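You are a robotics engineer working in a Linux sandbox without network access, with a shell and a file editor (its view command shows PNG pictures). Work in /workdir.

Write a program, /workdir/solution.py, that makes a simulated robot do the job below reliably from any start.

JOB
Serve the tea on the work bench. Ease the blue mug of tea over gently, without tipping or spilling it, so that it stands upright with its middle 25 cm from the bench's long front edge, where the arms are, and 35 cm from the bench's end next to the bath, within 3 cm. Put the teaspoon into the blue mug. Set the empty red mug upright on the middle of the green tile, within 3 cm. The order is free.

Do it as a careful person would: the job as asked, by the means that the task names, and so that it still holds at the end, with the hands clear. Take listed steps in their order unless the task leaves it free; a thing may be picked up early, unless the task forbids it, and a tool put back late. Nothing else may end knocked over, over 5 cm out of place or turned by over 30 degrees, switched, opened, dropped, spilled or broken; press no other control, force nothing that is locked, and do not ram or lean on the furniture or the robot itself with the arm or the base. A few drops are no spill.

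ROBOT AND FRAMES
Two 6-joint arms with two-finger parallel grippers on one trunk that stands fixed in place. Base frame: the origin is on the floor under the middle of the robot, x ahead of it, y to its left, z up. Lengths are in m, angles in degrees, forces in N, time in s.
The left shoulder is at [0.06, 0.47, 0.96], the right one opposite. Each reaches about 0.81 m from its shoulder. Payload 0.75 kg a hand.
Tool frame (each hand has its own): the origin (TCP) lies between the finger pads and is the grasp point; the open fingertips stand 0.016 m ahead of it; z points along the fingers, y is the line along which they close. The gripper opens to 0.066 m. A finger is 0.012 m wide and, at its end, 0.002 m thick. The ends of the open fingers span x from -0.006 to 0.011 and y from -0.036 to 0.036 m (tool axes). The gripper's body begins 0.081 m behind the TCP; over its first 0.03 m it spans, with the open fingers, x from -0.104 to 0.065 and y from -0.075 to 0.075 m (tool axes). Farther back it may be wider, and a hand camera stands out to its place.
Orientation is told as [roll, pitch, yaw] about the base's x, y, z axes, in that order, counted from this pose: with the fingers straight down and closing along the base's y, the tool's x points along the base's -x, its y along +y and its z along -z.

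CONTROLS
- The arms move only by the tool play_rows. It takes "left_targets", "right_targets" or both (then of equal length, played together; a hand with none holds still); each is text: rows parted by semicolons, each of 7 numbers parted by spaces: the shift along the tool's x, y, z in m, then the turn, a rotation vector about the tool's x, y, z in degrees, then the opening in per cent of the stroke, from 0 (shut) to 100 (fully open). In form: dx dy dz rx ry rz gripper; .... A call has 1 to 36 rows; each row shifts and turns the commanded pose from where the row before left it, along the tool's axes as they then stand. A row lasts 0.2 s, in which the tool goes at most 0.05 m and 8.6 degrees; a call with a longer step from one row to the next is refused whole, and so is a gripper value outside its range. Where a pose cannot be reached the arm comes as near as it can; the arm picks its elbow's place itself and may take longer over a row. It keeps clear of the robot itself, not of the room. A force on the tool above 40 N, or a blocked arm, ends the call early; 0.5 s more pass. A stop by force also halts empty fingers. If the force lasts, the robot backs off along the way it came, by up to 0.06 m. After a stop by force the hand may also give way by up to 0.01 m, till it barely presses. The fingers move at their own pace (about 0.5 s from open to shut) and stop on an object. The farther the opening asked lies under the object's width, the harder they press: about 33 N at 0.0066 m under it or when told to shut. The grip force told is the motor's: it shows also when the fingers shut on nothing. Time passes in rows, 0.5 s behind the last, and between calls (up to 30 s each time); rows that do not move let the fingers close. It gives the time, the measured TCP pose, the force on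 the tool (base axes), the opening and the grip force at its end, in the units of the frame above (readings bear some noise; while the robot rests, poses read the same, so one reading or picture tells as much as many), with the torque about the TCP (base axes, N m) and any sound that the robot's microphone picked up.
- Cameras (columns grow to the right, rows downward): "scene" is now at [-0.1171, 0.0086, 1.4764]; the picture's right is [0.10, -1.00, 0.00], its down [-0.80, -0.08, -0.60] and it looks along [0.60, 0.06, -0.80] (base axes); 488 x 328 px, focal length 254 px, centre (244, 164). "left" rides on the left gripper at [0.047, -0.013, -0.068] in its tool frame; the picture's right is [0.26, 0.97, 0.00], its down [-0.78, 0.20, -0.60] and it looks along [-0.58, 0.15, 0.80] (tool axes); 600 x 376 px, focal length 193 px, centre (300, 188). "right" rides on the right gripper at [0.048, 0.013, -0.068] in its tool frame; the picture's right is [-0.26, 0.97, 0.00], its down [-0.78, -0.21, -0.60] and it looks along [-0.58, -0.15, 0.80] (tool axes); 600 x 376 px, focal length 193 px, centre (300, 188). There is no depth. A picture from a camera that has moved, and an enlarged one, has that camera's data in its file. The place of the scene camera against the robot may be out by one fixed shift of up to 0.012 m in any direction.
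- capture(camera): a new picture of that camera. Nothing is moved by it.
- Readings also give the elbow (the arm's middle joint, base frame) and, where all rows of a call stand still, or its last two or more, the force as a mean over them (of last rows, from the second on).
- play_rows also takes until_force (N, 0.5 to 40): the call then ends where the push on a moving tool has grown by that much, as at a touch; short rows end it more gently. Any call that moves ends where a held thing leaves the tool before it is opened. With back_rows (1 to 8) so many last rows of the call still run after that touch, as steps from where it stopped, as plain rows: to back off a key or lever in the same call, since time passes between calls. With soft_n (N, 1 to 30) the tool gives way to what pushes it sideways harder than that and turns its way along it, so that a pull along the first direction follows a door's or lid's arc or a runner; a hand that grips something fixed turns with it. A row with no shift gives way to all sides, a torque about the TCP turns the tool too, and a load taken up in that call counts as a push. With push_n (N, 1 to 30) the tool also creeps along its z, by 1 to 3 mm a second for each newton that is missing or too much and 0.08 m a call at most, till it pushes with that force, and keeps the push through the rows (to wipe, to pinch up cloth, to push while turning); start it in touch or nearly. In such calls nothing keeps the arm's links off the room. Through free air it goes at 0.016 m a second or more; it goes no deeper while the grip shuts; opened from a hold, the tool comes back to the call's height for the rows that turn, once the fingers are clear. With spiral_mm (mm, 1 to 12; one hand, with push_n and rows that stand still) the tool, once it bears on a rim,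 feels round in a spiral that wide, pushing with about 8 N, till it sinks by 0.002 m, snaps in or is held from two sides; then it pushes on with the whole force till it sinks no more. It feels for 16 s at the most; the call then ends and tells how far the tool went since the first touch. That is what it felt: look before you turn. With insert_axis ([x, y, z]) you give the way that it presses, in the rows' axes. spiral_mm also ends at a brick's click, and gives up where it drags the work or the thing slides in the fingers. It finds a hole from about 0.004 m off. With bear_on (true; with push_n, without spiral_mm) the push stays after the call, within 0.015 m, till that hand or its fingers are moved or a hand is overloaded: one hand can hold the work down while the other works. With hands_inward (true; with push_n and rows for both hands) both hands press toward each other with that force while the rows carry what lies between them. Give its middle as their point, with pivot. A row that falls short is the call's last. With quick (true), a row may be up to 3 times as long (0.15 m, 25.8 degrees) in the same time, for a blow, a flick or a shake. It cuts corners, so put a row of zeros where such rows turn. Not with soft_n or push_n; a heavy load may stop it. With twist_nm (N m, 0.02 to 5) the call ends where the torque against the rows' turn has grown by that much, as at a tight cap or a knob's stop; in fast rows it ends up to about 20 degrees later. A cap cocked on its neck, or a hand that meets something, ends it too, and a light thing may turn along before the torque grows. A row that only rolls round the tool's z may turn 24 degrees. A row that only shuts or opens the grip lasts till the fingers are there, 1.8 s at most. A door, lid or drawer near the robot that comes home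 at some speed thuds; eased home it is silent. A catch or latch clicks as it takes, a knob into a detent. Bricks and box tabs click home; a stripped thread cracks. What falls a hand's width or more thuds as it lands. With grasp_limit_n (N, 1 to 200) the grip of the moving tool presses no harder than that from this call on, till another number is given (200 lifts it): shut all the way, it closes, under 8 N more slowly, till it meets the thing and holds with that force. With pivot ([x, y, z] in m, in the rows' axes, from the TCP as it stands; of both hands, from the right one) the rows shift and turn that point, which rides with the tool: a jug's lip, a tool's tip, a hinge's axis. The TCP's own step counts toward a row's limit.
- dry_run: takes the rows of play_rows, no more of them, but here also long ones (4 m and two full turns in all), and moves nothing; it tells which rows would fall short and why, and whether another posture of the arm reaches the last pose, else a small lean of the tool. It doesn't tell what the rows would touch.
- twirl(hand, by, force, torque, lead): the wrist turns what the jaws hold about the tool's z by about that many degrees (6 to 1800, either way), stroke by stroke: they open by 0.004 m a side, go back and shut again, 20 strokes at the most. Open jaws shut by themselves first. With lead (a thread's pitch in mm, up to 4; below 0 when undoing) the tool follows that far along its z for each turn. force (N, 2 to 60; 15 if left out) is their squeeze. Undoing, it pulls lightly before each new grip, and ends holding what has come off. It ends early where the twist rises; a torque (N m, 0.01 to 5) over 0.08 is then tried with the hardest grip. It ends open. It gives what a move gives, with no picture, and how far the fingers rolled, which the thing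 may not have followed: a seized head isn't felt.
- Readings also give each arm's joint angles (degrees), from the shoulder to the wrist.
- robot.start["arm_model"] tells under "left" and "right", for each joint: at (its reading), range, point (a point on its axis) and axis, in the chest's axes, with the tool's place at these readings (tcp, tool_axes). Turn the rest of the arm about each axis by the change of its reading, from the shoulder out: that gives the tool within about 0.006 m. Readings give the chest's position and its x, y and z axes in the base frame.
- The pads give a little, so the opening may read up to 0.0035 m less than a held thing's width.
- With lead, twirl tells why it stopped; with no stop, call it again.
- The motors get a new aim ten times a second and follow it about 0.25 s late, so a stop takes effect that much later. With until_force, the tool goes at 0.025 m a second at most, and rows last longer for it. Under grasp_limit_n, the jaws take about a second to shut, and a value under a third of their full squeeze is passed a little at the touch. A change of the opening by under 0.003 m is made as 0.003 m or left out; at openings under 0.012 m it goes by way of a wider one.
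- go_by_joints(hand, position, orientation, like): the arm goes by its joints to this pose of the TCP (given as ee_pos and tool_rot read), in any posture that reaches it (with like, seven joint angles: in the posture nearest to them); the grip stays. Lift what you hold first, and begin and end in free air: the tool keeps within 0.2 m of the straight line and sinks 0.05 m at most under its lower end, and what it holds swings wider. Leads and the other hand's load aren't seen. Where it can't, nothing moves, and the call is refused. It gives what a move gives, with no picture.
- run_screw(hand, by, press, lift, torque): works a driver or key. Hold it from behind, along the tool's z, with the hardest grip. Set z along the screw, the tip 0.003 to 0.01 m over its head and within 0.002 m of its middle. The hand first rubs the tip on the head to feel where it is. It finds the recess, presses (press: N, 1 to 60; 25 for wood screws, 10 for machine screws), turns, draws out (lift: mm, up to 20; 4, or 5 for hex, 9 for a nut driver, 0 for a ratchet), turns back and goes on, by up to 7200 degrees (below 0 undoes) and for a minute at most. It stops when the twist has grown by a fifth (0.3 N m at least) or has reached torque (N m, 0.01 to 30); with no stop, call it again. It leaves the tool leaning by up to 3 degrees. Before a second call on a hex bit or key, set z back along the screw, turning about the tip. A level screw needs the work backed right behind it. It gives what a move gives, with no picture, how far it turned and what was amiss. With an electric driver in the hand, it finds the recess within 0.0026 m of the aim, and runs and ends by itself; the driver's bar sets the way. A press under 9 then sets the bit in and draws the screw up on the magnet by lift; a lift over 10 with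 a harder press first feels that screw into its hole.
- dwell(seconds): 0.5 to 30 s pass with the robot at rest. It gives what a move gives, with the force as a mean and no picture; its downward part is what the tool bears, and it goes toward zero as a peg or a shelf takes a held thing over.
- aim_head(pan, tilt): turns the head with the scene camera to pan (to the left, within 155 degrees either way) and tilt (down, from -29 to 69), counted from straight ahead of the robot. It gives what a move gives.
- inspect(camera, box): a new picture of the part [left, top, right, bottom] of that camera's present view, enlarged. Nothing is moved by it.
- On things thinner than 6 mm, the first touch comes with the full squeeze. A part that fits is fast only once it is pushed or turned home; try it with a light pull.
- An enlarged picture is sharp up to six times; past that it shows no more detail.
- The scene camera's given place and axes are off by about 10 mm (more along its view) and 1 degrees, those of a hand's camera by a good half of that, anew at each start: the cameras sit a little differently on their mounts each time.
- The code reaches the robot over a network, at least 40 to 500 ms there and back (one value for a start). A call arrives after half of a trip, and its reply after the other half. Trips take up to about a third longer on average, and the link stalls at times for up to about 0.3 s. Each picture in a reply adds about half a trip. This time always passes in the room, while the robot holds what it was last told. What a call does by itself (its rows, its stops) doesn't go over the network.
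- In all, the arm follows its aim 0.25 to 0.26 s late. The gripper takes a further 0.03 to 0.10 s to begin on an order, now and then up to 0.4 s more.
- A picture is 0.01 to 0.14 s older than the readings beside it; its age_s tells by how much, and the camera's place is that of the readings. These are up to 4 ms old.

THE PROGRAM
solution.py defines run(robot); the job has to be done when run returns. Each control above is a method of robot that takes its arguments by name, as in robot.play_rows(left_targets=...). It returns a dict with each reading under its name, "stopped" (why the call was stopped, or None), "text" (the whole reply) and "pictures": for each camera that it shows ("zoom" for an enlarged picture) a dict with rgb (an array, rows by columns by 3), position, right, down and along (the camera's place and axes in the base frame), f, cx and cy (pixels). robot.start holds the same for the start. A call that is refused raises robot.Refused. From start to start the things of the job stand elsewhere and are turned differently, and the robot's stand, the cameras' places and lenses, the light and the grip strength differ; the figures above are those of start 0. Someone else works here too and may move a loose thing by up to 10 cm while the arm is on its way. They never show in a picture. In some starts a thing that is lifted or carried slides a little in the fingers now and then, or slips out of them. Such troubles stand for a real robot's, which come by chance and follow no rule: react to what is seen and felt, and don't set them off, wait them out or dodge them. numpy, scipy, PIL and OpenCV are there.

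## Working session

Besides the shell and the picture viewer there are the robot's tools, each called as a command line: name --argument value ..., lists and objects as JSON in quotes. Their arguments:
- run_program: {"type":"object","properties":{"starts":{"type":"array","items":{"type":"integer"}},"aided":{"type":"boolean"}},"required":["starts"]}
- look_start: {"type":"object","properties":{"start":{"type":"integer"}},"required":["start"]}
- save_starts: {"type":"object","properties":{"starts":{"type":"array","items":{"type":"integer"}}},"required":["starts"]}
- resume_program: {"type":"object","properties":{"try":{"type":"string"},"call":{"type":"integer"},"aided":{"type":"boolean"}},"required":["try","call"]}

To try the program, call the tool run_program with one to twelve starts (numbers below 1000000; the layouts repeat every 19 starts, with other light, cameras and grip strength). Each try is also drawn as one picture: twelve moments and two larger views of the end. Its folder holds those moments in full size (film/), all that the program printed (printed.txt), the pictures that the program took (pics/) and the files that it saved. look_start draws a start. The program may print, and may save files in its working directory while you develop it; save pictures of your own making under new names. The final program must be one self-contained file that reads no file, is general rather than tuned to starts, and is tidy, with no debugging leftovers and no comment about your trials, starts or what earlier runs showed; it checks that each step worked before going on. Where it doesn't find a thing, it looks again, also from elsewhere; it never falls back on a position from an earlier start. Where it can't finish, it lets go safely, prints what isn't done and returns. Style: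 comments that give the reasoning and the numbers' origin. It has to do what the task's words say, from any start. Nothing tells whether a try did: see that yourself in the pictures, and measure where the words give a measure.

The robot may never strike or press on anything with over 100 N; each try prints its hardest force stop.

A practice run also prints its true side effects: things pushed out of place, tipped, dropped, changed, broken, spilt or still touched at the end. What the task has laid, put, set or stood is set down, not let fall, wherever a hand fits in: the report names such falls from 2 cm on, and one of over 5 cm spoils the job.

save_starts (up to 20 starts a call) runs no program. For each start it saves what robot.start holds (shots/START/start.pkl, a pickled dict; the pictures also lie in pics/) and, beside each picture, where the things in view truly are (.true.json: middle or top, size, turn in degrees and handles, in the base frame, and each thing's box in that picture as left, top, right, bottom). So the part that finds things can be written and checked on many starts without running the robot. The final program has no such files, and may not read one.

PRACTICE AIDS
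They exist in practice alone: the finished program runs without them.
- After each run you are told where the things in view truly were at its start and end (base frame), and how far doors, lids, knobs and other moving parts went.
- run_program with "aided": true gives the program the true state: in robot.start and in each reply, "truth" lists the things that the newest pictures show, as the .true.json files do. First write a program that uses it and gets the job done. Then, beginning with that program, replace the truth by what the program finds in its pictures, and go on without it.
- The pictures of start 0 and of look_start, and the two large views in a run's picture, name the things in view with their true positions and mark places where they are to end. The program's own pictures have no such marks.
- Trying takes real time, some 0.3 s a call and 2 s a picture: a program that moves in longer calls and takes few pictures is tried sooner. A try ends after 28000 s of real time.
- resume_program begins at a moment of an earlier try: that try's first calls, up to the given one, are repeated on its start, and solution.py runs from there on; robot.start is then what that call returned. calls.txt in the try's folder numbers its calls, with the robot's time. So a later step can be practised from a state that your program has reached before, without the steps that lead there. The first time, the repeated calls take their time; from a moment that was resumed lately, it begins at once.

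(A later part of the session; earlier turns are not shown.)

```bash
cd /workdir; sed -n 1,330p src/d_job.py
```

```text
# ------------------------------------------------------------------ grasps and paths

# A mug's middle may be taken as its axis, or as the middle of its outline with the handle, which is 19 mm
# from the axis. The aim lies halfway between, and both have to end within the job's 30 mm less a margin.
HANDLE_SHIFT = 0.019
TOLERANCE = 0.024
CARRY = 0.026           # the red mug's foot over the bench: clears the tile when it sags, and has no way to fall
GRIP_ON_SPOON = -0.022  # 92 mm from the bowl's tip: the fingers are still above the rim when the bowl is down
# The spoon's tip over the mug's foot: well clear of the rim, and just over the mug's floor.
DIP_UP, DIP_DOWN = MUG_HEIGHT + 0.035, 0.012

# Two sights of a thing at rest agree within the first of these if they are by different cameras, and within the
# second if by the same hand. A larger difference means that it is being moved.
FIRST_SLACK, SLACK = 0.012, 0.006
EMPTY = 0.0005          # shut fingers that read less than this hold nothing
# Openings in per cent, each as narrow as leaves a centimetre on both sides of what is taken.
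RIM_OPENING, HANDLE_OPENING, SPOON_OPENING = 42, 60, 38
# Gaps to other things: less than the first is forbidden, more than the second has no further worth.
LEAST_GAP, AMPLE_GAP = 0.004, 0.022

# `grasp` gives the hand's pose for the thing, wherever that is seen last. Costs are in degrees of awkwardness.
MugPlan = namedtuple('MugPlan', 'cost gap hand grasp end swing bow')
SpoonPlan = namedtuple('SpoonPlan', 'cost gap hand grasp')


def foot_for(target, yaw):
    return target - HANDLE_SHIFT / 2 * heading(yaw)


def miss(mug, target):
    return max(apart(mug.at, target), apart(mug.at + HANDLE_SHIFT * heading(mug.yaw), target))


def rim_grasp(azimuth, side, lean, mug):
    """One finger in the empty mug and one outside, 13 mm under the rim: the mug is wider than the gripper opens.

    Leaning fingers cross the rim behind their tips, so they are set ahead by 7 mm for each radian of lean.
    """
    at = mug.at + RIM_RADIUS * heading(azimuth + 90 * side) + (MUG_HEIGHT - 0.013) * UP
    return tool_pose(at + 0.007 * np.radians(lean) * heading(azimuth), azimuth, lean)


def handle_grasp(yaw, lean, mug):
    """On the lower bend of the handle: it keeps out of the tea, and a push that low cannot tip the mug."""
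    return tool_pose(points(*mug.at[:2], BENCH) + 0.062 * heading(yaw) + 0.034 * UP, yaw + 180, lean)


def spoon_grasp(skew, lean, spoon):
    """Fingertips on the bench on both sides of the handle, the bowl away from the camera."""
    pose = tool_pose(spoon.at + GRIP_ON_SPOON * heading(spoon.yaw) + 0.001 * UP, spoon.yaw + skew, lean)
    return pose.shifted(-pose.axes @ FINGERTIP)


def hang_from(grasp, spoon):
    """How a spoon will hang that is taken at `grasp`; the pads draw it into their middle plane."""
    tip = spoon.at + turn('z', spoon.yaw) @ SPOON_TIP
    return Hang((tip - grasp.at) @ grasp.axes * [1, 0, 1],
                np.degrees(np.arcsin(heading(spoon.yaw) @ grasp.axes[:, 2])))


def dip_pose(hang, azimuth, mug, height):
    """The hand pointing along `azimuth` with the spoon's tip in the mug, at `height` over its foot.

    The spoon is 10 degrees off upright, its tip 10 mm short of the axis, so that it sinks against the far rim
    when let go. The fingers slope by 18 degrees at least and keep 6 mm over the rim, so as to clear it.
    """
    axes = tool_pose(mug.at, azimuth + 180, np.clip(hang.droop - 80, -72, -15)).axes
    at = mug.at - 0.010 * heading(azimuth) + height * UP - axes @ hang.tip
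    return Pose(points(*at[:2], max(at[2], mug.at[2] + MUG_HEIGHT + 0.006)), axes)


def path(a, b, bow, step):
    """Points at most `step` apart from a to b, bowed sideways; and their shares of the way.

    The speed rises and falls smoothly, so that the tea does not slosh.
    """
    count = int(1.5 * (apart(a, b) + 2 * abs(bow)) / step) + 3
    share = (1 - np.cos(np.linspace(0, np.pi, count))) / 2
    side = heading(bearing(b - a) + 90)
    return a + share[:, None] * (b - a) + (4 * bow * share * (1 - share))[:, None] * side, share


def carried(grasp, start, end, swing, bow=0, step=1):
    """The mug's foot and the hand's pose along a path over which the mug turns by `swing`."""
    feet, shares = path(start, end, bow, step)
    turns = [turn('z', share * swing) for share in shares]
    return feet, [Pose(foot + t @ (grasp.at - start), t @ grasp.axes) for foot, t in zip(feet, turns)]


def mug_room(feet, things):
    """The least gap between a mug along this path and these things.

    The first 3 cm get an allowance, so that a mug can leave a neighbour that it stands close to.
    """
    allowance = 0.02 * ramp(apart(feet, feet[0]), 0.03, 0)
    return min([(thing.gap(feet) - MUG_RADIUS + allowance).min() for thing in things], default=1)


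def tightness(gap):
    """Each millimetre less than an ample gap costs as much as 3 degrees."""
    return 3000 * max(AMPLE_GAP - gap, 0)


def strain(hand, *poses):
    """The cost of a stretched arm, which sags more and moves less truly: 3 for each centimetre of the last 5."""
    return 300 * max(max(map(hand.stretch, poses)) - (REACH - 0.055), 0)


def cheapest(plans):
    return min((plan for plan in plans if plan.gap > LEAST_GAP), key=lambda plan: plan.cost, default=None)


# ------------------------------------------------------------------ the job

class TeaService:
    TRIES = 6           # for each of the three parts

    def __init__(self, robot):
        self.robot = robot
        self.hands = Hand(robot, 'left'), Hand(robot, 'right')
        self.wide, self.head_change = None, np.zeros(6)     # the head's whole picture, and its camera's correction
        self.corner = self.goal = None                      # the bench's corner, and the blue mug's place
        self.view = self.grain = None                       # from the last survey
        self.things = dict.fromkeys(('tile', 'red', 'blue', 'spoon'))
        self.spoon_lifted = self.spoon_given = False

    # -- looking

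    def enlarged(self, area, columns=1, rows=1):
        """The head camera's view of these points, put together from so many enlarged parts."""
        px = np.clip(self.wide.pixels(area), 0, self.wide.rgb.shape[1::-1])
        xs, ys = (np.linspace(side.min(), side.max(), count + 1) for side, count in zip(px.T, (columns, rows)))
        boxes = [[int(xs[i]), int(ys[j]), int(np.ceil(xs[i + 1])), int(np.ceil(ys[j + 1]))]
                 for i in range(columns) for j in range(rows)]
        parts = [self.robot.inspect(camera='scene', box=box)['pictures']['zoom'] for box in boxes]
        return View(stitch(parts)).moved(self.head_change)

    def overview(self):
        """The bench from the robot's stand to beyond the arms' reach, enlarged about threefold."""
        return self.enlarged(points([0.14, 0.14, 0.85, 0.85], [-0.6, 0.6, -0.6, 0.6], BENCH), 3, 2)

    def close_up(self, where, half, height=0.1):
        return self.enlarged(where + np.array(list(itertools.product((-half, half), (-half, half), (0, height)))))

    def learn_bench(self):
        """Aim the head at the bench and place its camera; the head then stays still. Gives the first overview."""
        for pan, tilt in ((0, 48), (-8, 44), (8, 52)):
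            self.robot.aim_head(pan=pan, tilt=tilt)
            self.wide = View(self.robot.capture(camera='scene')['pictures']['scene'])
            view = self.overview()
            if found := calibrate_scene(view):
                self.head_change, self.corner = found
                self.goal = points(*(self.corner + GOAL_FROM_CORNER), BENCH)
                return view.moved(self.head_change)
        return None

    def find(self, name, view, near=None, within=0.12):
        """A thing anywhere on the bench, or near a place; 0.12 covers the 10 cm by which it may have been moved.

        Near a known place a poorer match will do, as there is less to mistake and the fingers hide parts.
        """
        anywhere = near is None
        low, high = (self.corner, FAR_CORNER) if anywhere else (near[:2] - within, near[:2] + within)
        if name == 'tile':
            return find_tile(view, low, high)
        if name == 'spoon':
            # The bench's edges, the cords at its back and the pencils on its left are thin and long too.
            low, high = np.maximum(low, self.corner + 0.02), np.minimum(high, FAR_CORNER - [0.1, 0.25])
            return find_spoon(view, low, high, 0.5 if anywhere else 0.22)
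        mug, before = find_mug(view, name, low, high, self.things['tile'], 0.35 if anywhere else 0.2), self.things[name]
        if mug and before and mug.handle_seen < min(before.handle_seen, 0.15):
            return before._replace(at=mug.at)       # the handle is hidden from here: keep what is known of it
        return mug

    def seek(self, name):
        """Look for a thing that the head does not see with the hands' cameras, from three places each."""
        for hand in self.hands:
            for azimuth in hand.sign * np.array([-60, -30, 0]):
                over = points(*hand.shoulder[:2], CLEAR + 0.03) + 0.4 * heading(azimuth)
                hand.travel(tool_pose(over, azimuth, -10))
                if thing := self.find(name, hand.look(self.grain)):
                    break
            hand.withdraw()
            if thing:
                return thing
        return None

    def survey(self, view):
        """Find all things anew. This is also the check of the step before."""
        self.view, self.grain = view, Grain(view, self.corner, FAR_CORNER + [0.1, 0.05])
        keep('survey', view=view)
        for name in ('tile', 'red', 'blue'):
            self.things[name] = self.find(name, view) or self.seek(name)
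        blue, spoon = self.things['blue'], self.find('spoon', view)
        streak = spoon_in(view, blue) if blue and self.spoon_lifted else 0
        note('spoon in', 'score %.2f' % streak)
        # A streak over more than half its length settles it; a fainter one counts if the bench shows no spoon.
        self.spoon_given = streak > 0.55 or (not spoon and (streak > 0.35 or self.spoon_given))
        self.things['spoon'] = None if self.spoon_given else spoon or self.seek('spoon')

    def others(self, *names):
        return [thing for name, thing in self.things.items() if thing and name not in names]

    def confirm(self, hand, name, slack):
        """Look at a thing with the hand's camera and make sure that it has stayed where it was."""
        before, view = self.things[name], hand.look(self.grain)
        keep('confirm_' + name, view=view, before=before)
        thing = self.find(name, view, before.at, 0.03 if name == 'spoon' else 0.12)
        if not thing or thing.strayed(before) > slack:
            raise Setback(f'the {NAMES[name]} is not where it was')
        self.things[name] = thing

    def inspect_mug(self, name, plan, planner):
        """Look steeply down on a mug, from where its handle shows, and plan anew, maybe for the other hand."""
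        for _ in self.hands:
            hand, at = plan.hand, self.things[name].at
            azimuth = hand.azimuth(at)
            for height, lean, back in ((0.21, 10, 0.08), (0.19, 20, 0.08), (0.19, 30, 0.09)):
                pose = tool_pose(at + height * UP - back * heading(azimuth), azimuth, lean)
                if hand.reaches([pose]):
                    break
            hand.travel(hand.raised(pose))
            self.confirm(hand, name, FIRST_SLACK)
            plan = planner()
            if not plan:
                break
            if plan.hand is hand:
                note('PLAN', name, hand.side, np.array(plan.grasp.args), 'gap %.3f' % plan.gap, *plan[4:])
                return plan
            hand.withdraw()
        raise Setback(f'there is no way to take the {NAMES[name]}')

    # -- moves that the parts of the job share

    def approach(self, hand, name, grasp_at, back, opening):
        """Come to `back` short of the grasp, looking and correcting on the way. Gives the grasp."""
        hand.travel(hand.raised(grasp_at(self.things[name]).backed(back)))
        hand.look(self.grain, needed=True)
        for distance, slack in ((back + 0.015, FIRST_SLACK), (back, SLACK)):
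            hand.move(grasp_at(self.things[name]).backed(distance), opening=opening)
            self.confirm(hand, name, slack)
        return grasp_at(self.things[name])

    def shift_mug(self, hand, name, end, step, swing=0, bow=0):
        """Take the held mug's foot to `end`, turning it by `swing`, with the hand kept at its height.

        Every seven rows the command is corrected for how the hand trails then, and the grip is checked.
        """
        mug = self.things[name]
        _, poses = carried(hand.pose, mug.at, points(*end[:2], mug.at[2]), swing, bow, step)
        for first in range(0, len(poses) - 1, 7):
            wanted, aim = hand.as_read(poses[first]), hand.aim_for(poses[first])
            hand.follow([Pose(pose.at + aim.at - wanted.at, pose.axes @ wanted.axes.T @ aim.axes)
                         for pose in map(hand.as_read, poses[first + 1:first + 8])])
            if hand.width < EMPTY:
                raise Setback(f'the {NAMES[name]} has slipped from the fingers')
        self.things[name] = mug._replace(at=end, yaw=mug.yaw + swing)

    # -- the red mug: carried by its rim, low over the bench

    def plan_red(self):
        mug, tile, things = self.things['red'], self.things['tile'], self.others('red', 'tile', 'spoon')
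        plans = []
        for hand, lean, side, skew in itertools.product(self.hands, (15, 25, 35), (1, -1), (0, 25, -25, 50, -50)):
            azimuth = hand.azimuth(mug.at) + skew
            swing = wrap(hand.azimuth(tile.at) - hand.azimuth(mug.at))      # the mug turns with the arm
            end = foot_for(tile.at, mug.yaw + swing)
            grasp_at = partial(rim_grasp, azimuth, side, lean)
            grasp = grasp_at(mug)
            last = carried(grasp, mug.at, end, swing)[1][-1]
            by_the_handle = abs(wrap(azimuth + 90 * side - mug.yaw)) < 55
            if by_the_handle or not hand.reaches([grasp.backed(0.085), last.backed(0.06), last.shifted(0.02 * UP)]):
                continue
            for bow in (0, 0.05, -0.05, 0.1, -0.1):
                feet, poses = carried(grasp, mug.at, end, swing, bow, 0.04)
                gap = min(room(poses, RIM_OPENING, things), mug_room(feet, things))
                cost = lean + abs(skew) / 3 + 200 * abs(bow) + strain(hand, grasp, last) + tightness(gap)
                plans.append(MugPlan(cost, gap, hand, grasp_at, end, swing, bow))
        return cheapest(plans)

    def set_red(self, plan):
        plan = self.inspect_mug('red', plan, self.plan_red)
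        hand = plan.hand
        grasp = self.approach(hand, 'red', plan.grasp, 0.07, 100)
        hand.move(grasp.backed(0.045), opening=RIM_OPENING)     # the fingertips are 15 mm over the rim
        hand.settle(grasp.backed(0.045), 0.005, 1)
        self.confirm(hand, 'red', SLACK)
        hand.move(grasp, 0.006)
        hand.settle(grasp)
        hand.grip(0)
        if not 0.002 < hand.width < 0.012:                      # the wall is 4 mm thick
            raise Setback('the red mug is not in the fingers')
        above_foot = hand.pose.at[2] - self.things['red'].at[2]
        try:
            lifted = hand.at_height(BENCH + CARRY + above_foot)
            hand.move(lifted, 0.005)
            hand.settle(lifted, 0.003)
            self.shift_mug(hand, 'red', plan.end, 0.012, plan.swing, plan.bow)
            self.follow_tile(hand)
        finally:
            if hand.width > EMPTY:      # whatever went wrong, the mug is set down: on the tile, or else the bench
                hand.touch_down(TILE_TOP + above_foot, TILE_TOP - BENCH + 0.01)
        hand.grip(RIM_OPENING, rows=5)

    def follow_tile(self, hand):
        """The tile is loose too: if it was moved meanwhile, take the held mug along."""
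        tile, foot = self.things['tile'], self.things['red'].at
        shift = (self.find('tile', self.close_up(tile.at, 0.19), tile.at) or tile).at - tile.at
        gap = mug_room(path(foot, foot + shift, 0, 0.02)[0], self.others('red', 'tile', 'spoon'))
        if np.linalg.norm(shift) > FIRST_SLACK and gap > 0.01 and hand.reaches([hand.pose.shifted(shift)]):
            self.shift_mug(hand, 'red', foot + shift, 0.008)

    # -- the blue mug: slid by its handle, never lifted

    def plan_blue(self, target):
        """A slide to the target, or, where neither arm reaches all of it, a part of the way."""
        mug, things = self.things['blue'], self.others('blue')
        swings, plans = (0, 15, -15, 30, -30, 45, -45, 60, -60), []
        # At a lean of 45 degrees the camera under the fingers still clears the bench; steeper, the body nears the rim.
        for hand, part, lean, swing in itertools.product(self.hands, (1, 0.6, 0.3), (45, 38), swings):
            end = mug.at + part * (foot_for(target, mug.yaw + swing) - mug.at)
            grasp_at = partial(handle_grasp, mug.yaw, lean)
            grasp = grasp_at(mug)
            last = carried(grasp, mug.at, end, swing)[1][-1]
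            if not hand.reaches([grasp, grasp.backed(0.085), last, last.backed(0.06)]):
                continue
            # Half-way the handle is best left pointing at the robot, where the other hand can take it.
            effort = 150 * (1 - part) + abs(swing) * (0.3 if part == 1 else 2) - 3 * lean + strain(hand, grasp, last)
```

```bash
cd /workdir; sed -n 331,800p src/d_job.py
```

```text
            for bow in (0, 0.02, -0.02, 0.05, -0.05, 0.1, -0.1):
                feet, poses = carried(grasp, mug.at, end, swing, bow, 0.03)
                gap = min(room(poses, 40, things), room([grasp.backed(0.07)], 100, things), mug_room(feet, things))
                plans.append(MugPlan(effort + 300 * abs(bow) + tightness(gap), gap, hand, grasp_at, end, swing, bow))
                if gap > AMPLE_GAP:
                    break
        return cheapest(plans)

    def ease_blue(self, plan, target):
        plan = self.inspect_mug('blue', plan, partial(self.plan_blue, target))
        hand = plan.hand
        grasp = self.approach(hand, 'blue', plan.grasp, 0.07, 100)
        hand.move(grasp.backed(0.035), 0.008, opening=HANDLE_OPENING)   # the fingertips are at the handle's back
        self.confirm(hand, 'blue', SLACK)
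        hand.move(grasp, 0.005)
        hand.settle(grasp)
        hand.grip(0, rows=7)                                            # slowly: the pads turn the mug into line
        if not 0.008 < hand.width < 0.02:                               # the handle is 15 mm wide
            raise Setback("the blue mug's handle is not in the fingers")
        self.shift_mug(hand, 'blue', plan.end, 0.008, plan.swing, plan.bow)     # 4 cm a second at the most
        for _ in range(2):
            mug = self.find('blue', hand.look(self.grain), plan.end, 0.03)
            if not mug or apart(mug.at, plan.end) < SLACK:
                break
            self.things['blue'] = self.things['blue']._replace(at=mug.at)
            self.shift_mug(hand, 'blue', plan.end, 0.004)
        hand.grip(HANDLE_OPENING, rows=8)

    # -- the spoon: pinched off the bench, turned bowl down and lowered to the mug's floor

    def dip_azimuth(self, hand, mug, hang):
        """A way for the fingers to point; best turned inward, which shows the head camera the spoon's side."""
        for skew in (35, 45, 25, 60, 10, -35, -50):
            azimuth = hand.azimuth(mug.at) - hand.sign * skew
            down, up = (dip_pose(hang, azimuth, mug, height) for height in (DIP_DOWN, DIP_UP))
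            if hand.reaches([down, up]) and room([down, down.backed(0.065)], 30, self.others('spoon', 'blue')) > 0.015:
                return azimuth
        return None

    def plan_spoon(self, mug):
        """How to take the spoon if the blue mug stands as `mug`. More lean leaves more room over the rim later."""
        spoon, things = self.things['spoon'], [mug] + self.others('spoon', 'blue', 'tile')
        plans = []
        for hand, lean, skew in itertools.product(self.hands, (18, 8), (0, 8, -8, 16, -16)):
            grasp_at = partial(spoon_grasp, skew, lean)
            grasp = grasp_at(spoon)
            if not hand.reaches([grasp, grasp.backed(0.065)]):
                continue
            if self.dip_azimuth(hand, mug, hang_from(grasp, spoon)) is not None:
                gap = min(room([grasp], SPOON_OPENING, things), room([grasp.backed(0.05)], 60, things))
                cost = 3 * abs(skew) - lean + 100 * hand.stretch(grasp) + tightness(gap)
                plans.append(SpoonPlan(cost, gap, hand, grasp_at))
        return cheapest(plans)

    def give_spoon(self, plan):
        hand = plan.hand
        note('PLAN spoon', hand.side, 'gap %.3f' % plan.gap, plan.grasp.args)
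        grasp = self.approach(hand, 'spoon', plan.grasp, 0.05, 60)
        hand.move(grasp.shifted(0.018 * UP), 0.008, opening=SPOON_OPENING)
        self.confirm(hand, 'spoon', SLACK)
        hand.move(grasp.shifted(0.012 * UP), 0.003)
        hand.touch_down(grasp.at[2], 0.012)     # the handle is only 5 mm high, so the bench itself sets the height
        hand.grip(0)
        if not EMPTY < hand.width < 0.012:      # the handle is 6 mm wide
            raise Setback('the teaspoon is not in the fingers')
        held, self.spoon_lifted = hand.pose, True
        try:
            hand.move(held.shifted(0.04 * UP), 0.008)
            hand.move(hand.raised(held), 0.02)
            self.dip(hand, hang_from(held, self.things['spoon']))
        except (Setback, self.robot.Refused):
            if hand.width > EMPTY:
                self.lay_back(hand, held)
            raise
        hand.grip(30, rows=4)                   # just enough to let the spoon lean over

    def dip(self, hand, hang):
        """Bring the spoon over the mug, see where both are now, as either may have shifted, and lower it."""
        mug = self.things['blue']
        note('hang from', hang)
        for _ in range(4):
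            azimuth = self.dip_azimuth(hand, mug, hang)
            if azimuth is None:
                raise Setback('the teaspoon cannot be brought over the blue mug')
            hand.travel(dip_pose(hang, azimuth, mug, DIP_UP), 0.03)
            hand.look(self.grain)
            if hand.width < EMPTY:
                raise Setback('the teaspoon has slipped from the fingers')
            view = self.close_up(mug.at, 0.15, 0.24)
            keep('held', view=view, pose=hand.pose, tip=hang.tip, truth=SPY.truth.get('teaspoon'), mug=mug)
            mug, hang = self.find('blue', view, mug.at), find_hang(view, self.view, hand.pose) or hang
            if not mug:
                raise Setback('the blue mug is out of sight')
            # A small correction is made on the way down; after a large one the hand looks again.
            entry = dip_pose(hang, azimuth, mug, MUG_HEIGHT + 0.01)
            if apart(hand.pose.at, entry.at) < 0.025 and hand.pose.angle_to(entry) < 12:
                break
        else:
            raise Setback('the teaspoon does not come to hang over the blue mug')
        hand.move(entry, 0.006)
        hand.settle(entry, 0.004)
        hand.move(dip_pose(hang, azimuth, mug, MUG_HEIGHT / 2), 0.008)
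        hand.move(dip_pose(hang, azimuth, mug, DIP_DOWN), 0.005)
        keep('down', view=self.close_up(mug.at, 0.12, 0.2), pose=hand.pose, mug=mug)

    @staticmethod
    def lay_back(hand, held):
        """Take the spoon back to where it was picked up, so that it is not let go in the air."""
        hand.move(hand.at_height(BENCH + DIP_UP + 0.1))
        hand.travel(hand.raised(held), 0.03)
        hand.move(held.shifted(0.025 * UP))
        hand.touch_down(held.at[2], 0.005)

    # -- the order of the work

    def undone(self):
        red, blue, tile = (self.things[name] for name in ('red', 'blue', 'tile'))
        done = {'red': red and tile and miss(red, tile.at) < TOLERANCE,
                'blue': blue and miss(blue, self.goal) < TOLERANCE,
                'spoon': self.spoon_given}
        return [name for name in done if not done[name]]

    def steps(self):
        """The steps that can be taken now, the best first, each with the part of the job that it serves.

        The blue mug is slid before it gets the spoon, unless the spoon lies in its way or would then be harder
        to take. If the mug stands too close to the spoon for the fingers, it is eased aside first.
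        """
        undone = self.undone()
        red, blue, tile, spoon = (self.things[name] for name in ('red', 'blue', 'tile', 'spoon'))
        if 'red' in undone and red and tile and (plan := self.plan_red()):
            yield 'red', partial(self.set_red, plan)
        slide = 'blue' in undone and blue and self.plan_blue(self.goal)
        now = spoon and blue and self.plan_spoon(blue)
        later = spoon and slide and self.plan_spoon(blue._replace(at=self.goal, yaw=blue.yaw + slide.swing))
        wanted_gap = min(now.gap, 0.015) if now else 0
        slide_first = slide and (not spoon or (later and min(later.gap, slide.gap) >= wanted_gap))
        if slide_first:
            yield 'blue', partial(self.ease_blue, slide, self.goal)
        if now:
            yield 'spoon', partial(self.give_spoon, now)
        elif spoon and blue:
            for distance, side in itertools.product((0.05, 0.1), (0, 40, -40, 80, -80)):
                aside = blue._replace(at=blue.at + distance * heading(bearing(blue.at - spoon.at) + side))
                if (then := self.plan_spoon(aside)) and then.gap > 0.012 and (plan := self.plan_blue(aside.at)):
                    yield 'spoon', partial(self.ease_blue, plan, aside.at)
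                    break
        if slide and not slide_first:
            yield 'blue', partial(self.ease_blue, slide, self.goal)

    def attempt(self, *steps):
        """Take the steps, then bring both hands home whatever came of them; a hand that is stopped tries twice."""
        for action in (*steps, *(hand.withdraw for hand in self.hands * 2)):
            try:
                action()
            except (Setback, self.robot.Refused) as trouble:
                print('Setback:', trouble)

    def serve(self):
        """Work till nothing is left that can be done. Gives the parts that are not done."""
        self.attempt()
        view = self.learn_bench()
        if view is None:
            return list(JOBS)
        tries = dict.fromkeys(JOBS, 0)
        while True:
            self.attempt(partial(self.survey, view))
            note('STATE', self.undone(), *['%s %.3f' % (n, miss(self.things[n], t)) for n, t in (('red', self.things['tile'] and self.things['tile'].at), ('blue', self.goal)) if self.things[n] and t is not None])
            steps = [(name, step) for name, step in self.steps() if tries[name] < self.TRIES]
            if not steps:
                return self.undone()
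            # After half of its tries a part lets the others go first, which may clear its way.
            name, step = min(steps, key=lambda option: tries[option[0]] >= self.TRIES / 2)
            tries[name] += 1
            self.attempt(step)
            view = self.overview()


def run(robot):
    undone = TeaService(robot).serve()
    for name in undone:
        print('Not done:', JOBS[name])
    if not undone:
        print('The tea is served.')
```

```bash
cd /workdir; ls runs/018_start10 runs/018_start10/film; cut -c1-230 runs/018_start10/log.txt | head -90
```

```text
runs/018_start10:
calls.txt
confirm_blue_051.pkl
confirm_blue_055.pkl
confirm_blue_057.pkl
confirm_blue_059.pkl
confirm_red_012.pkl
confirm_red_016.pkl
confirm_red_018.pkl
confirm_red_020.pkl
confirm_spoon_088.pkl
confirm_spoon_090.pkl
confirm_spoon_092.pkl
confirm_spoon_122.pkl
confirm_spoon_124.pkl
confirm_spoon_126.pkl
confirm_spoon_151.pkl
confirm_spoon_153.pkl
confirm_spoon_155.pkl
down_171.pkl
film
film.png
held_166.pkl
log.txt
pics
printed.txt
solution.py
survey_010.pkl
survey_049.pkl
survey_084.pkl
survey_118.pkl
survey_147.pkl
survey_182.pkl

runs/018_start10/film:
00_0s.png
01_13s.png
02_29s.png
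03_49s.png
04_70s.png
05_87s.png
06_101s.png
07_122s.png
08_145s.png
09_173s.png
10_210s.png
11_247s.png
   left t 2.2 8 rows aim [0.28 0.5  1.16] lag [ 2.  0. -3.] [ 0.9  0.6 -0.1] F [6.5, 2.7, -0.2] w 0.066 
   right t 5.1 11 rows aim [ 0.28 -0.5   1.16] lag [ 2. -1. -4.] [-1.7  0.4 -0.4] F [5.3, -0.4, 0.7] w 0.066 
   pic 4 capture scene
   TRUE mug (0.451, 0.118, 0.907) 180.0 0 [0.86, 0.955]
   TRUE teaspoon (0.396, -0.353, 0.867) -25.0 0 [0.86, 0.874]
   TRUE mug (0.38, 0.344, 0.907) 180.0 0 [0.86, 0.955]
   TRUE wall tile (0.62, 0.2, 0.863) 180.0 0 [0.86, 0.867]
   pic 5 inspect scene
   pic 6 inspect scene
   pic 7 inspect scene
   pic 8 inspect scene
   pic 9 inspect scene
   pic 10 inspect scene
   tile [ 0.6151  0.2013 -0.3265] score 0.74
   calibration [ 0.     -0.     -0.008   0.3865  0.1158  0.7133  0.2931 -0.4732  0.6141  0.2068 -0.0823] [0.7443 0.7169 0.8836]
   tile [ 0.6141  0.2068 -0.0919] score 0.74
   red mug [0.3923 0.3528 0.8599 0.5868 0.3875] score 0.66 handle -178 0.19
   blue mug [0.4656 0.126  0.8598 0.5691 0.34  ] score 0.63 handle -168 -0.01
   spoon [  0.3882  -0.3473 335.7361] score 0.64
   spoon in score 0.00
   STATE ['red', 'blue', 'spoon'] red 0.281 blue 0.263
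   left t 10.4 4 rows aim [0.3169 0.3794 1.0699] lag [-3.  3.  5.] [ 0.2 -0.6 -0.2] F [-0.7, 1.1, 5.8] w 0.066 
   pic 12 capture left
   mount [-0.0007 -0.0067  0.0041] score 0.81
   grain 287 of 291
   left true [0.3081 0.3876 1.0756] offset [-6.1  5.6  0.9] twist [-3.2  1.5  2.2]
   red mug [ 0.3934  0.3505  0.8596 -0.1323 -0.0425] score 0.54 handle -180 0.34
   PLAN red left [-19.7187   1.      25.    ] gap 0.067 [0.6235 0.2059 0.867 ] -5.6874122654637915 0
   left t 12.6 3 rows aim [0.387  0.3887 1.0491] lag [-3. -1.  4.] [ 0.6 -0.3 -0.4] F [-0.1, -1.7, 6.7] w 0.066 
   pic 14 capture left
   mount [ 0.  0. -0.] score 0.81
   grain 246 of 251
   left true [0.3787 0.3964 1.0543] offset [-5.4  8.5  1. ] twist [-3.7  1.4  1.8]
   left t 14.7 3 rows aim [0.3832 0.3887 1.0133] lag [-2.  0.  5.] [ 0.6 -0.6 -0.5] F [0.2, 0.8, 6.9] w 0.066 
   pic 16 capture left
   mount [ 0.  0. -0.] score 0.81
   grain 238 of 243
   left true [0.3766 0.3972 1.0188] offset [-4.8  8.2  0.6] twist [-3.6  1.5  2.2]
   red mug [ 0.3923  0.3512  0.8601 -0.0775  0.0459] score 0.39 handle -178 0.09
   left t 16.4 1 rows aim [0.3865 0.3864 1.0001] lag [-2.  1.  5.] [ 0.4 -0.8 -0.6] F [0.6, 1.0, 7.4] w 0.066 
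   pic 18 capture left
   mount [ 0.  0. -0.] score 0.81
   grain 210 of 215
   left true [0.38   0.3956 1.0053] offset [-4.7  8.7  0.4] twist [-3.6  1.5  2.2]
   red mug [ 0.3931  0.3514  0.8601 -0.0431 -0.2468] score 0.38 handle -178 0.09
   left t 18.2 2 rows aim [0.397  0.3824 0.9776] lag [-1. -0.  5.] [ 0.5 -0.6 -0.3] F [1.3, 1.4, 6.4] w 0.0282 
   pic 20 capture left
   grain 152 of 156
   left true [0.3911 0.3913 0.9825] offset [-4.7  9.   0.1] twist [-3.6  1.5  2.3]
   red mug [ 0.3927  0.3514  0.8602  0.0525 -0.1616] score 0.37 handle -178 0.06
   left t 21.2 8 rows aim [0.4144 0.3763 0.9372] lag [-1. -0.  5.] [ 0.2 -0.5 -0.4] F [1.2, 0.4, 6.6] w 0.0282 
   left t 22.9 3 rows aim [0.4144 0.3763 0.9372] lag [-0. -1.  4.] [ 0.2 -0.5 -0.1] F [2.9, -0.3, 7.4] w 0.005 
   left t 24.0 2 rows aim [0.4144 0.3763 0.9372] lag [-0. -1.  4.] [ 0.2 -0.5 -0.1] F [2.0, -0.4, 8.4] w 0.005 
   left t 25.8 6 rows aim [0.4144 0.3763 0.963 ] lag [ -4.   0. -13.] [ 0.4  1.8 -0.1] F [1.0, -0.5, -12.4] w 0.0047 
   left t 27.0 3 rows aim [0.4184 0.3747 0.9792] lag [ -5.   0. -13.] [0.6 2.  0.1] F [2.0, -0.6, -12.1] w 0.0047 
   left t 29.0 7 rows aim [0.4395 0.3614 0.9792] lag [-5.  1. -2.] [ 0.3  0.4 -0.4] F [-9.6, 3.7, -6.3] w 0.0047 
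   INJECT red drop
   left t 30.3 3 rows aim [0.4601 0.3474 0.9684] lag [-4.  0.  1.] [ 0.3 -0.1 -0.6] F [-11.1, 4.7, -2.6] w 0.0161 
   left t 31.3 2 rows aim [0.4601 0.3474 0.9684] lag [-3. -0.  1.] [ 0.4 -0.1 -0.5] F [-11.3, 4.3, -2.2] w 0.0161 
   left t 32.5 2 rows aim [0.4768 0.3369 0.9684] lag [-3.  1.  3.] [ 0.2 -0.3 -0.3] F [-11.0, 5.1, 1.1] w 0.0034 
   left t 33.7 3 rows aim [0.4768 0.3369 0.9684] lag [-3.  1.  3.] [ 0.3 -0.3 -0.3] F [-10.1, 2.6, 3.3] w 0.0034 
   left t 35.7 7 rows aim [0.5638 0.2811 0.9626] lag [-3.  2.  2.] [ 0.4 -0.1 -0.6] F [-16.9, 6.3, 0.5] w 0.005 
   left t 37.7 7 rows aim [0.6229 0.2428 0.9635] lag [-4. -0.  2.] [ 0.6  0.3 -0.2] F [-23.9, 9.5, 0.3] w 0.0053 
   left t 39.7 7 rows aim [0.6507 0.2279 0.9638] lag [-4. -2.  2.] [ 0.7  0.3 -0.3] F [-30.8, 12.0, -1.3] w 0.0053 
   left t 40.5 1 rows aim [0.651  0.2291 0.9642] lag [-4. -3.  1.] [ 0.8  0.3 -0.3] F [-23.2, 8.0, 0.2] w 0.0053 
   pic 35 inspect scene
   TRUE mug (0.593, 0.195, 0.922) -138.0 36 [0.848, 0.996]
   TRUE wall tile (0.692, 0.173, 0.863) 178.0 0 [0.86, 0.867]
   tile [ 0.6861  0.1793 87.9584] score 0.55
   left t 42.2 4 rows aim [0.651  0.2291 0.9533] lag [ 0. -1.  9.] [ 0.5 -0.5 -0.2] F [14.5, -5.4, 16.1] w 0.0053 
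   left t 43.8 5 rows aim [0.651  0.2291 0.9398] lag [ 3.  0. 21.] [ 0.2 -1.7 -0.2] F [13.4, -3.7, 22.3] w 0.0056 
   left t 46.9 31 rows aim [0.651  0.2291 0.9098] lag [ 3.  0. 50.] [-0.  -2.6 -0.4] F [-5.4, 2.4, 0.2] w 0.0059 stopped in row 12 (left hand): the force on the tool changed by as much as was asked; the 
   left t 48.9 5 rows aim [0.651  0.2291 0.9388] lag [ 3.  0. 19.] [-0.  -0.1 -0. ] F [-1.7, 0.4, -1.4] w 0.0282 
   left t 49.9 2 rows aim [0.651  0.2291 0.9388] lag [ 3.  0. 20.] [-0.   0.1  0. ] F [-17.2, 7.0, -5.7] w 0.0282 
   left t 51.9 7 rows aim [0.6267 0.2418 1.0168] lag [ 4. -1.  3.] [0.1 1.5 0.1] F [-0.6, -0.2, -7.9] w 0.0282 
   left t 52.9 2 rows aim [0.6217 0.2443 1.0499] lag [ 1.  1. 28.] [-0.1 -0.8 -0.2] F [-22.7, 9.1, -9.4] w 0.0282 
   left t 55.9 12 rows aim [0.28 0.5  1.16] lag [ 4.  3. 20.] [ 0.7 -1.2  0.1] F [9.3, 0.1, 8.1] w 0.066 
   pic 44 inspect scene
   TRUE mug (0.561, 0.211, 0.907) -145.0 0 [0.86, 0.955]
   TRUE wall tile (0.692, 0.172, 0.863) 178.0 0 [0.86, 0.867]
   pic 45 inspect scene
   pic 46 inspect scene
   pic 47 inspect scene
   pic 48 inspect scene
   pic 49 inspect scene
   tile [ 0.6868  0.1792 -1.8199] score 0.67
   red mug [ 0.5729  0.2309  0.8594  0.7371 -0.4223] score 0.78 handle 18 -0.01
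   blue mug [0.4659 0.1255 0.8598 0.2982 0.2715] score 0.67 handle -168 -0.01
   spoon [  0.3887  -0.3474 335.9067] score 0.64
   spoon in score 0.00
```

```bash
cd /workdir; grep -n -B6 -A4 "left the tool\|Setback" runs/018_start12/log.txt | cut -c1-250 | head -120; cat runs/018_start12/printed.txt
```

```text
38-   left t 17.8 2 rows aim [0.3858 0.1791 1.0027] lag [0. 1. 7.] [ 0.4 -0.8 -0.1] F [1.5, -0.9, 6.3] w 0.066 
39-   pic 18 capture left
40-   TRUE mug (0.349, 0.195, 0.907) 179.0 0 [0.86, 0.955]
41-   grain 179 of 187
42-   left true [0.3879 0.1651 1.0087] offset [  1.9 -14.9  -1.2] twist [-1.4 -1.1 -1.4]
43-   red mug [ 0.3753  0.018   0.8601  0.0642 -0.0055] score 0.01 handle -76 -0.00
44:   >> Setback: the red mug is not where it was
45-   left t 20.8 7 rows aim [0.3749 0.1925 1.0727] lag [  1.  -1. -13.] [0.2 1.7 0.1] F [2.0, -1.9, -7.6] w 0.066 
46-   left t 21.6 1 rows aim [0.3755 0.1919 1.0601] lag [ 0. -0.  1.] [ 0.4 -0.1 -0.1] F [3.1, -4.0, 3.1] w 0.066 
47-   left t 24.1 9 rows aim [0.28 0.5  1.16] lag [ 3.  1. -8.] [1.2 0.9 0.4] F [2.7, -0.1, -7.7] w 0.066 
48-   pic 22 inspect scene
--
92-   left t 48.3 7 rows aim [0.4296 0.2413 0.9837] lag [-4. -0. -1.] [0.6 0.1 0.4] F [-12.6, 6.8, -5.6] w 0.0046 
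93-   INJECT red drop
94-   left t 49.5 3 rows aim [0.4632 0.2398 0.9703] lag [-4.  0.  2.] [ 0.8 -0.6  0.1] F [-13.1, 7.1, -4.2] w 0.0165 
95-   left t 50.6 2 rows aim [0.4632 0.2398 0.9703] lag [-4.  0.  2.] [ 0.8 -0.6  0.1] F [-14.3, 6.5, -2.4] w 0.0165 
96-   left t 51.6 2 rows aim [0.4858 0.2383 0.9703] lag [-4. -0.  2.] [ 0.8 -0.6 -0.1] F [-12.9, 5.2, -3.7] w 0.0 
97-   left t 52.9 3 rows aim [0.4858 0.2383 0.9703] lag [-3. -0.  3.] [ 0.8 -0.6 -0.2] F [-13.1, 6.6, -1.7] w 0.0 
98:   >> Setback: the red mug has slipped from the fingers
99-   left t 55.6 4 rows aim [0.4858 0.2383 0.9703] lag [-3. -0.  3.] [ 0.9 -0.6 -0.2] F [-4.6, 2.2, -3.3] w 0.0241 
100-   left t 56.6 2 rows aim [0.4858 0.2383 0.9703] lag [-3. -0.  3.] [ 0.9 -0.6 -0.2] F [-3.2, 3.0, -2.7] w 0.0241 
101-   left t 58.5 6 rows aim [0.4688 0.2485 1.0357] lag [ -1.  -1. -16.] [ 0.8  2.  -0. ] F [1.4, -1.1, -7.6] w 0.0241 
102-   left t 59.4 1 rows aim [0.4678 0.2476 1.0509] lag [-2. -0. -7.] [ 0.6  0.5 -0. ] F [-7.0, 2.4, -5.4] w 0.0241 
--
262-   right t 178.8 1 rows aim [ 0.4649 -0.1268  1.0889] lag [ 1.  4. -3.] [ 0.5 -0.7  0.4] F [-12.6, -6.6, -4.7] w 0.0063 
263-   right t 184.1 23 rows aim [ 0.3347 -0.2683  1.0532] lag [ 4.  7. -2.] [ 0.3  1.2 -0.1] F [10.0, 8.6, 2.3] w 0.0059 
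264-   right t 186.7 10 rows aim [ 0.3309 -0.2756  0.9063] lag [1. 4. 9.] [ 0.1  0.2 -0. ] F [0.0, 1.0, 7.3] w 0.0059 
265-   right t 189.4 10 rows aim [ 0.3309 -0.2756  0.8778] lag [2. 4. 9.] [ 0.2  0.2 -0.1] F [1.8, 0.9, 7.3] w 0.0059 
266-   right t 190.6 3 rows aim [ 0.3309 -0.2756  0.8715] lag [2. 5. 8.] [ 0.2  0.1 -0.1] F [-0.5, 1.2, 7.7] w 0.0059 
267-   right t 192.4 6 rows aim [ 0.3309 -0.2756  0.8659] lag [ 3.  6. 14.] [-0.  -0.3  0. ] F [-0.7, -1.5, -2.1] w 0.0059 stopped in row 6 (right hand): the force on the tool changed by as much as was asked; the 
268:   >> Setback: injected
269-   right t 194.2 4 rows aim [ 0.3309 -0.2756  0.8706] lag [2. 6. 9.] [-0.1  0.2  0.2] F [-1.6, -2.0, -1.8] w 0.0241 
270-   right t 195.3 2 rows aim [ 0.3309 -0.2756  0.8706] lag [2. 6. 9.] [-0.1  0.2  0.2] F [-1.7, -1.7, -2.4] w 0.0241 
271-   right t 197.3 7 rows aim [ 0.3118 -0.2722  0.9409] lag [1. 3. 2.] [ 0.8  1.  -0.3] F [2.6, 0.3, -10.1] w 0.0241 
272-   right t 198.8 4 rows aim [ 0.313  -0.2687  1.0532] lag [3. 5. 0.] [ 0.9  0.8 -0.2] F [1.3, 0.5, -7.1] w 0.0241 
--
307-   right t 215.2 3 rows aim [ 0.3261 -0.279   0.8788] lag [ 4.  7. 14.] [-0.3 -0.6  0.1] F [0.4, 1.7, 8.1] w 0.0251 
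308-   right t 216.2 2 rows aim [ 0.3261 -0.279   0.8742] lag [ 4.  8. 14.] [-0.4 -0.6  0.1] F [1.0, 1.9, 7.3] w 0.0251 
309-   right t 217.3 2 rows aim [ 0.3261 -0.279   0.8683] lag [ 4.  7. 14.] [-0.3 -0.6  0.2] F [0.6, 1.9, 8.1] w 0.0251 
310-   right t 219.1 14 rows aim [ 0.3261 -0.279   0.8552] lag [ 5.  8. 24.] [-0.3 -0.7  0.1] F [1.8, 1.6, -0.3] w 0.0248 stopped in row 6 (right hand): the force on the tool changed by as much as was asked; the 
311-   right t 220.7 3 rows aim [ 0.3261 -0.279   0.8673] lag [ 3.  7. 12.] [ 0.1  0.5 -0. ] F [2.9, 2.6, -0.2] w 0.0066 
312-   right t 221.7 2 rows aim [ 0.3261 -0.279   0.8673] lag [ 3.  7. 12.] [ 0.1  0.5 -0. ] F [2.1, 2.1, 0.0] w 0.0066 
313:   right t 224.2 6 rows aim [ 0.3261 -0.279   0.9073] lag [0. 5. 4.] [ 0.8  1.9 -0.5] F [-2.9, -3.6, -2.3] w 0.0 stopped in row 6 (right hand): the held thing left the tool; the commanded pose is now the
314:   >> Setback: the right hand was stopped in row 6 (right hand): the held thing left the tool; the commanded pose is now the measured one
315-   right t 226.1 4 rows aim [ 0.3266 -0.2741  0.9109] lag [ 1. -0.  0.] [ 0.1 -0.1  0.1] F [3.8, 2.6, 2.7] w 0.0241 
316-   right t 227.1 2 rows aim [ 0.3266 -0.2741  0.9109] lag [ 0. -0.  0.] [ 0.1 -0.1  0.1] F [3.5, 3.1, 1.8] w 0.0241 
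317-   right t 228.9 6 rows aim [ 0.3083 -0.275   0.9733] lag [-1. -2. -8.] [ 0.7  0.7 -0.2] F [1.1, 0.2, -9.9] w 0.0241 
318-   right t 230.2 3 rows aim [ 0.3074 -0.2774  1.0538] lag [ 0.  1. -9.] [ 0.7  0.9 -0.3] F [2.1, 1.2, -7.5] w 0.0241 
--
354-   right t 247.4 2 rows aim [ 0.3193 -0.2783  0.8832] lag [1. 3. 5.] [-0.4 -0.6 -0.2] F [-1.1, 1.9, 7.7] w 0.0251 
355-   right t 248.7 3 rows aim [ 0.3193 -0.2783  0.8768] lag [2. 3. 5.] [-0.3 -0.7 -0.2] F [0.3, 1.2, 7.4] w 0.0251 
356-   right t 250.5 13 rows aim [ 0.3193 -0.2783  0.8644] lag [ 2.  2. 15.] [-0.4 -0.7 -0.2] F [1.8, 1.6, 3.8] w 0.0248 stopped in row 6 (right hand): the force on the tool changed by as much as was asked; the 
357-   right t 252.0 3 rows aim [ 0.3193 -0.2783  0.8758] lag [1. 2. 3.] [0.1 0.4 0.3] F [4.7, 7.9, 1.9] w 0.0059 
358-   right t 253.1 2 rows aim [ 0.3193 -0.2783  0.8758] lag [1. 2. 3.] [0.1 0.4 0.3] F [3.4, 6.7, 2.2] w 0.0059 
359-   right t 254.7 5 rows aim [ 0.3193 -0.2783  0.9158] lag [-2. -1. -5.] [ 0.7  1.5 -0.1] F [1.0, 0.8, -10.3] w 0.0059 
360:   right t 257.1 8 rows aim [ 0.3223 -0.2751  1.0587] lag [  0.   1. -48.] [ 1.1  2.  -0.2] F [-1.7, -3.1, -3.5] w 0.0 stopped in row 6 (right hand): the held thing left the tool; the commanded pose is now the
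361:   >> Setback: the right hand was stopped in row 6 (right hand): the held thing left the tool; the commanded pose is now the measured one
362-   right t 258.9 4 rows aim [ 0.3224 -0.2743  1.0102] lag [0. 0. 0.] [-0.1 -0.  -0. ] F [-1.7, -2.8, -3.4] w 0.0241 
363-   right t 260.0 2 rows aim [ 0.3224 -0.2743  1.0102] lag [0. 0. 0.] [-0.1 -0.  -0. ] F [-2.3, -1.8, -3.1] w 0.0241 
364-   right t 261.8 6 rows aim [ 0.3033 -0.2751  1.0726] lag [ 2. -1. -8.] [ 0.9  1.  -0.2] F [2.3, 0.1, -7.6] w 0.0241 
365-   right t 262.7 1 rows aim [ 0.3051 -0.2758  1.0642] lag [-0.  1.  1.] [ 0. -0.  0.] F [-1.6, 0.2, -0.2] w 0.0241 
--
401-   right t 279.0 2 rows aim [ 0.2633 -0.2977  0.8827] lag [2. 2. 4.] [ 0.  -0.9  0. ] F [0.0, 1.2, 8.7] w 0.0251 
402-   right t 280.2 3 rows aim [ 0.2633 -0.2977  0.8766] lag [2. 2. 4.] [-0.  -0.9 -0.1] F [-0.8, 1.5, 8.3] w 0.0251 
403-   right t 281.9 14 rows aim [ 0.2633 -0.2977  0.8634] lag [ 3.  1. 15.] [-0.2 -0.9  0.2] F [0.6, 0.9, -2.4] w 0.0248 stopped in row 5 (right hand): the force on the tool changed by as much as was asked; the 
404-   right t 283.4 3 rows aim [ 0.2633 -0.2977  0.8757] lag [1. 1. 3.] [ 0.2  0.5 -0.1] F [4.0, 0.3, 0.1] w 0.0063 
405-   right t 284.4 2 rows aim [ 0.2633 -0.2977  0.8757] lag [1. 1. 3.] [ 0.2  0.5 -0.2] F [3.2, 0.1, 0.3] w 0.0063 
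406-   right t 286.1 5 rows aim [ 0.2633 -0.2977  0.9157] lag [-1. -2. -4.] [ 0.6  1.7 -0.5] F [1.7, 0.6, -10.4] w 0.0063 
407:   right t 288.0 8 rows aim [ 0.2652 -0.2952  1.0564] lag [ -1.  -1. -86.] [ 0.6  2.7 -0.7] F [1.7, 1.3, -0.4] w 0.0 stopped in row 4 (right hand): the held thing left the tool; the commanded pose is now the
408:   >> Setback: the right hand was stopped in row 4 (right hand): the held thing left the tool; the commanded pose is now the measured one
409-   right t 289.8 4 rows aim [ 0.2646 -0.2962  0.9703] lag [ 0. -0. -0.] [0. 0. 0.] F [2.4, 2.1, 2.5] w 0.0241 
410-   right t 290.9 2 rows aim [ 0.2646 -0.2962  0.9703] lag [-0. -0. -0.] [0. 0. 0.] F [0.7, 1.4, 2.1] w 0.0241 
411-   right t 292.8 6 rows aim [ 0.2477 -0.3042  1.0324] lag [ 1. -1. -7.] [ 0.4  0.9 -0.1] F [2.0, 1.3, -8.6] w 0.0241 
412-   right t 293.6 1 rows aim [ 0.2485 -0.3054  1.0528] lag [ 0. -0. -5.] [ 0.1  0.4 -0. ] F [-1.3, -0.3, -6.9] w 0.0241 
--
461-   hang from Hang(tip=array([-0.0869,  0.    ,  0.0314]), droop=np.float64(17.67262777585227))
462-   right t 329.8 25 rows aim [ 0.4653 -0.1273  1.0846] lag [-0. -1. -2.] [ 1.  -1.1  0. ] F [-12.1, -7.3, -3.1] w 0.0 
463-   pic 258 capture right
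464-   TRUE teaspoon (0.27, -0.289, 0.867) 29.0 13 [0.857, 0.878]
465-   grain 229 of 230
466-   right true [ 0.4743 -0.143   1.0911] offset [  9.1 -14.6   8.7] twist [ 4.4  3.5 -3.1]
467:   >> Setback: the teaspoon has slipped from the fingers
468-   right t 335.2 20 rows aim [ 0.28 -0.5   1.16] lag [ 7.  1. -3.] [-0.7  1.9 -0.1] F [2.5, 1.4, -7.8] w 0.066 
469-   pic 260 inspect scene
470-   pic 261 inspect scene
471-   pic 262 inspect scene
Setback: the red mug is not where it was
Setback: the red mug has slipped from the fingers
Setback: injected
Setback: the right hand was stopped in row 6 (right hand): the held thing left the tool; the commanded pose is now the measured one
Setback: the right hand was stopped in row 6 (right hand): the held thing left the tool; the commanded pose is now the measured one
Setback: the right hand was stopped in row 4 (right hand): the held thing left the tool; the commanded pose is now the measured one
Setback: the teaspoon has slipped from the fingers
The tea is served.
```

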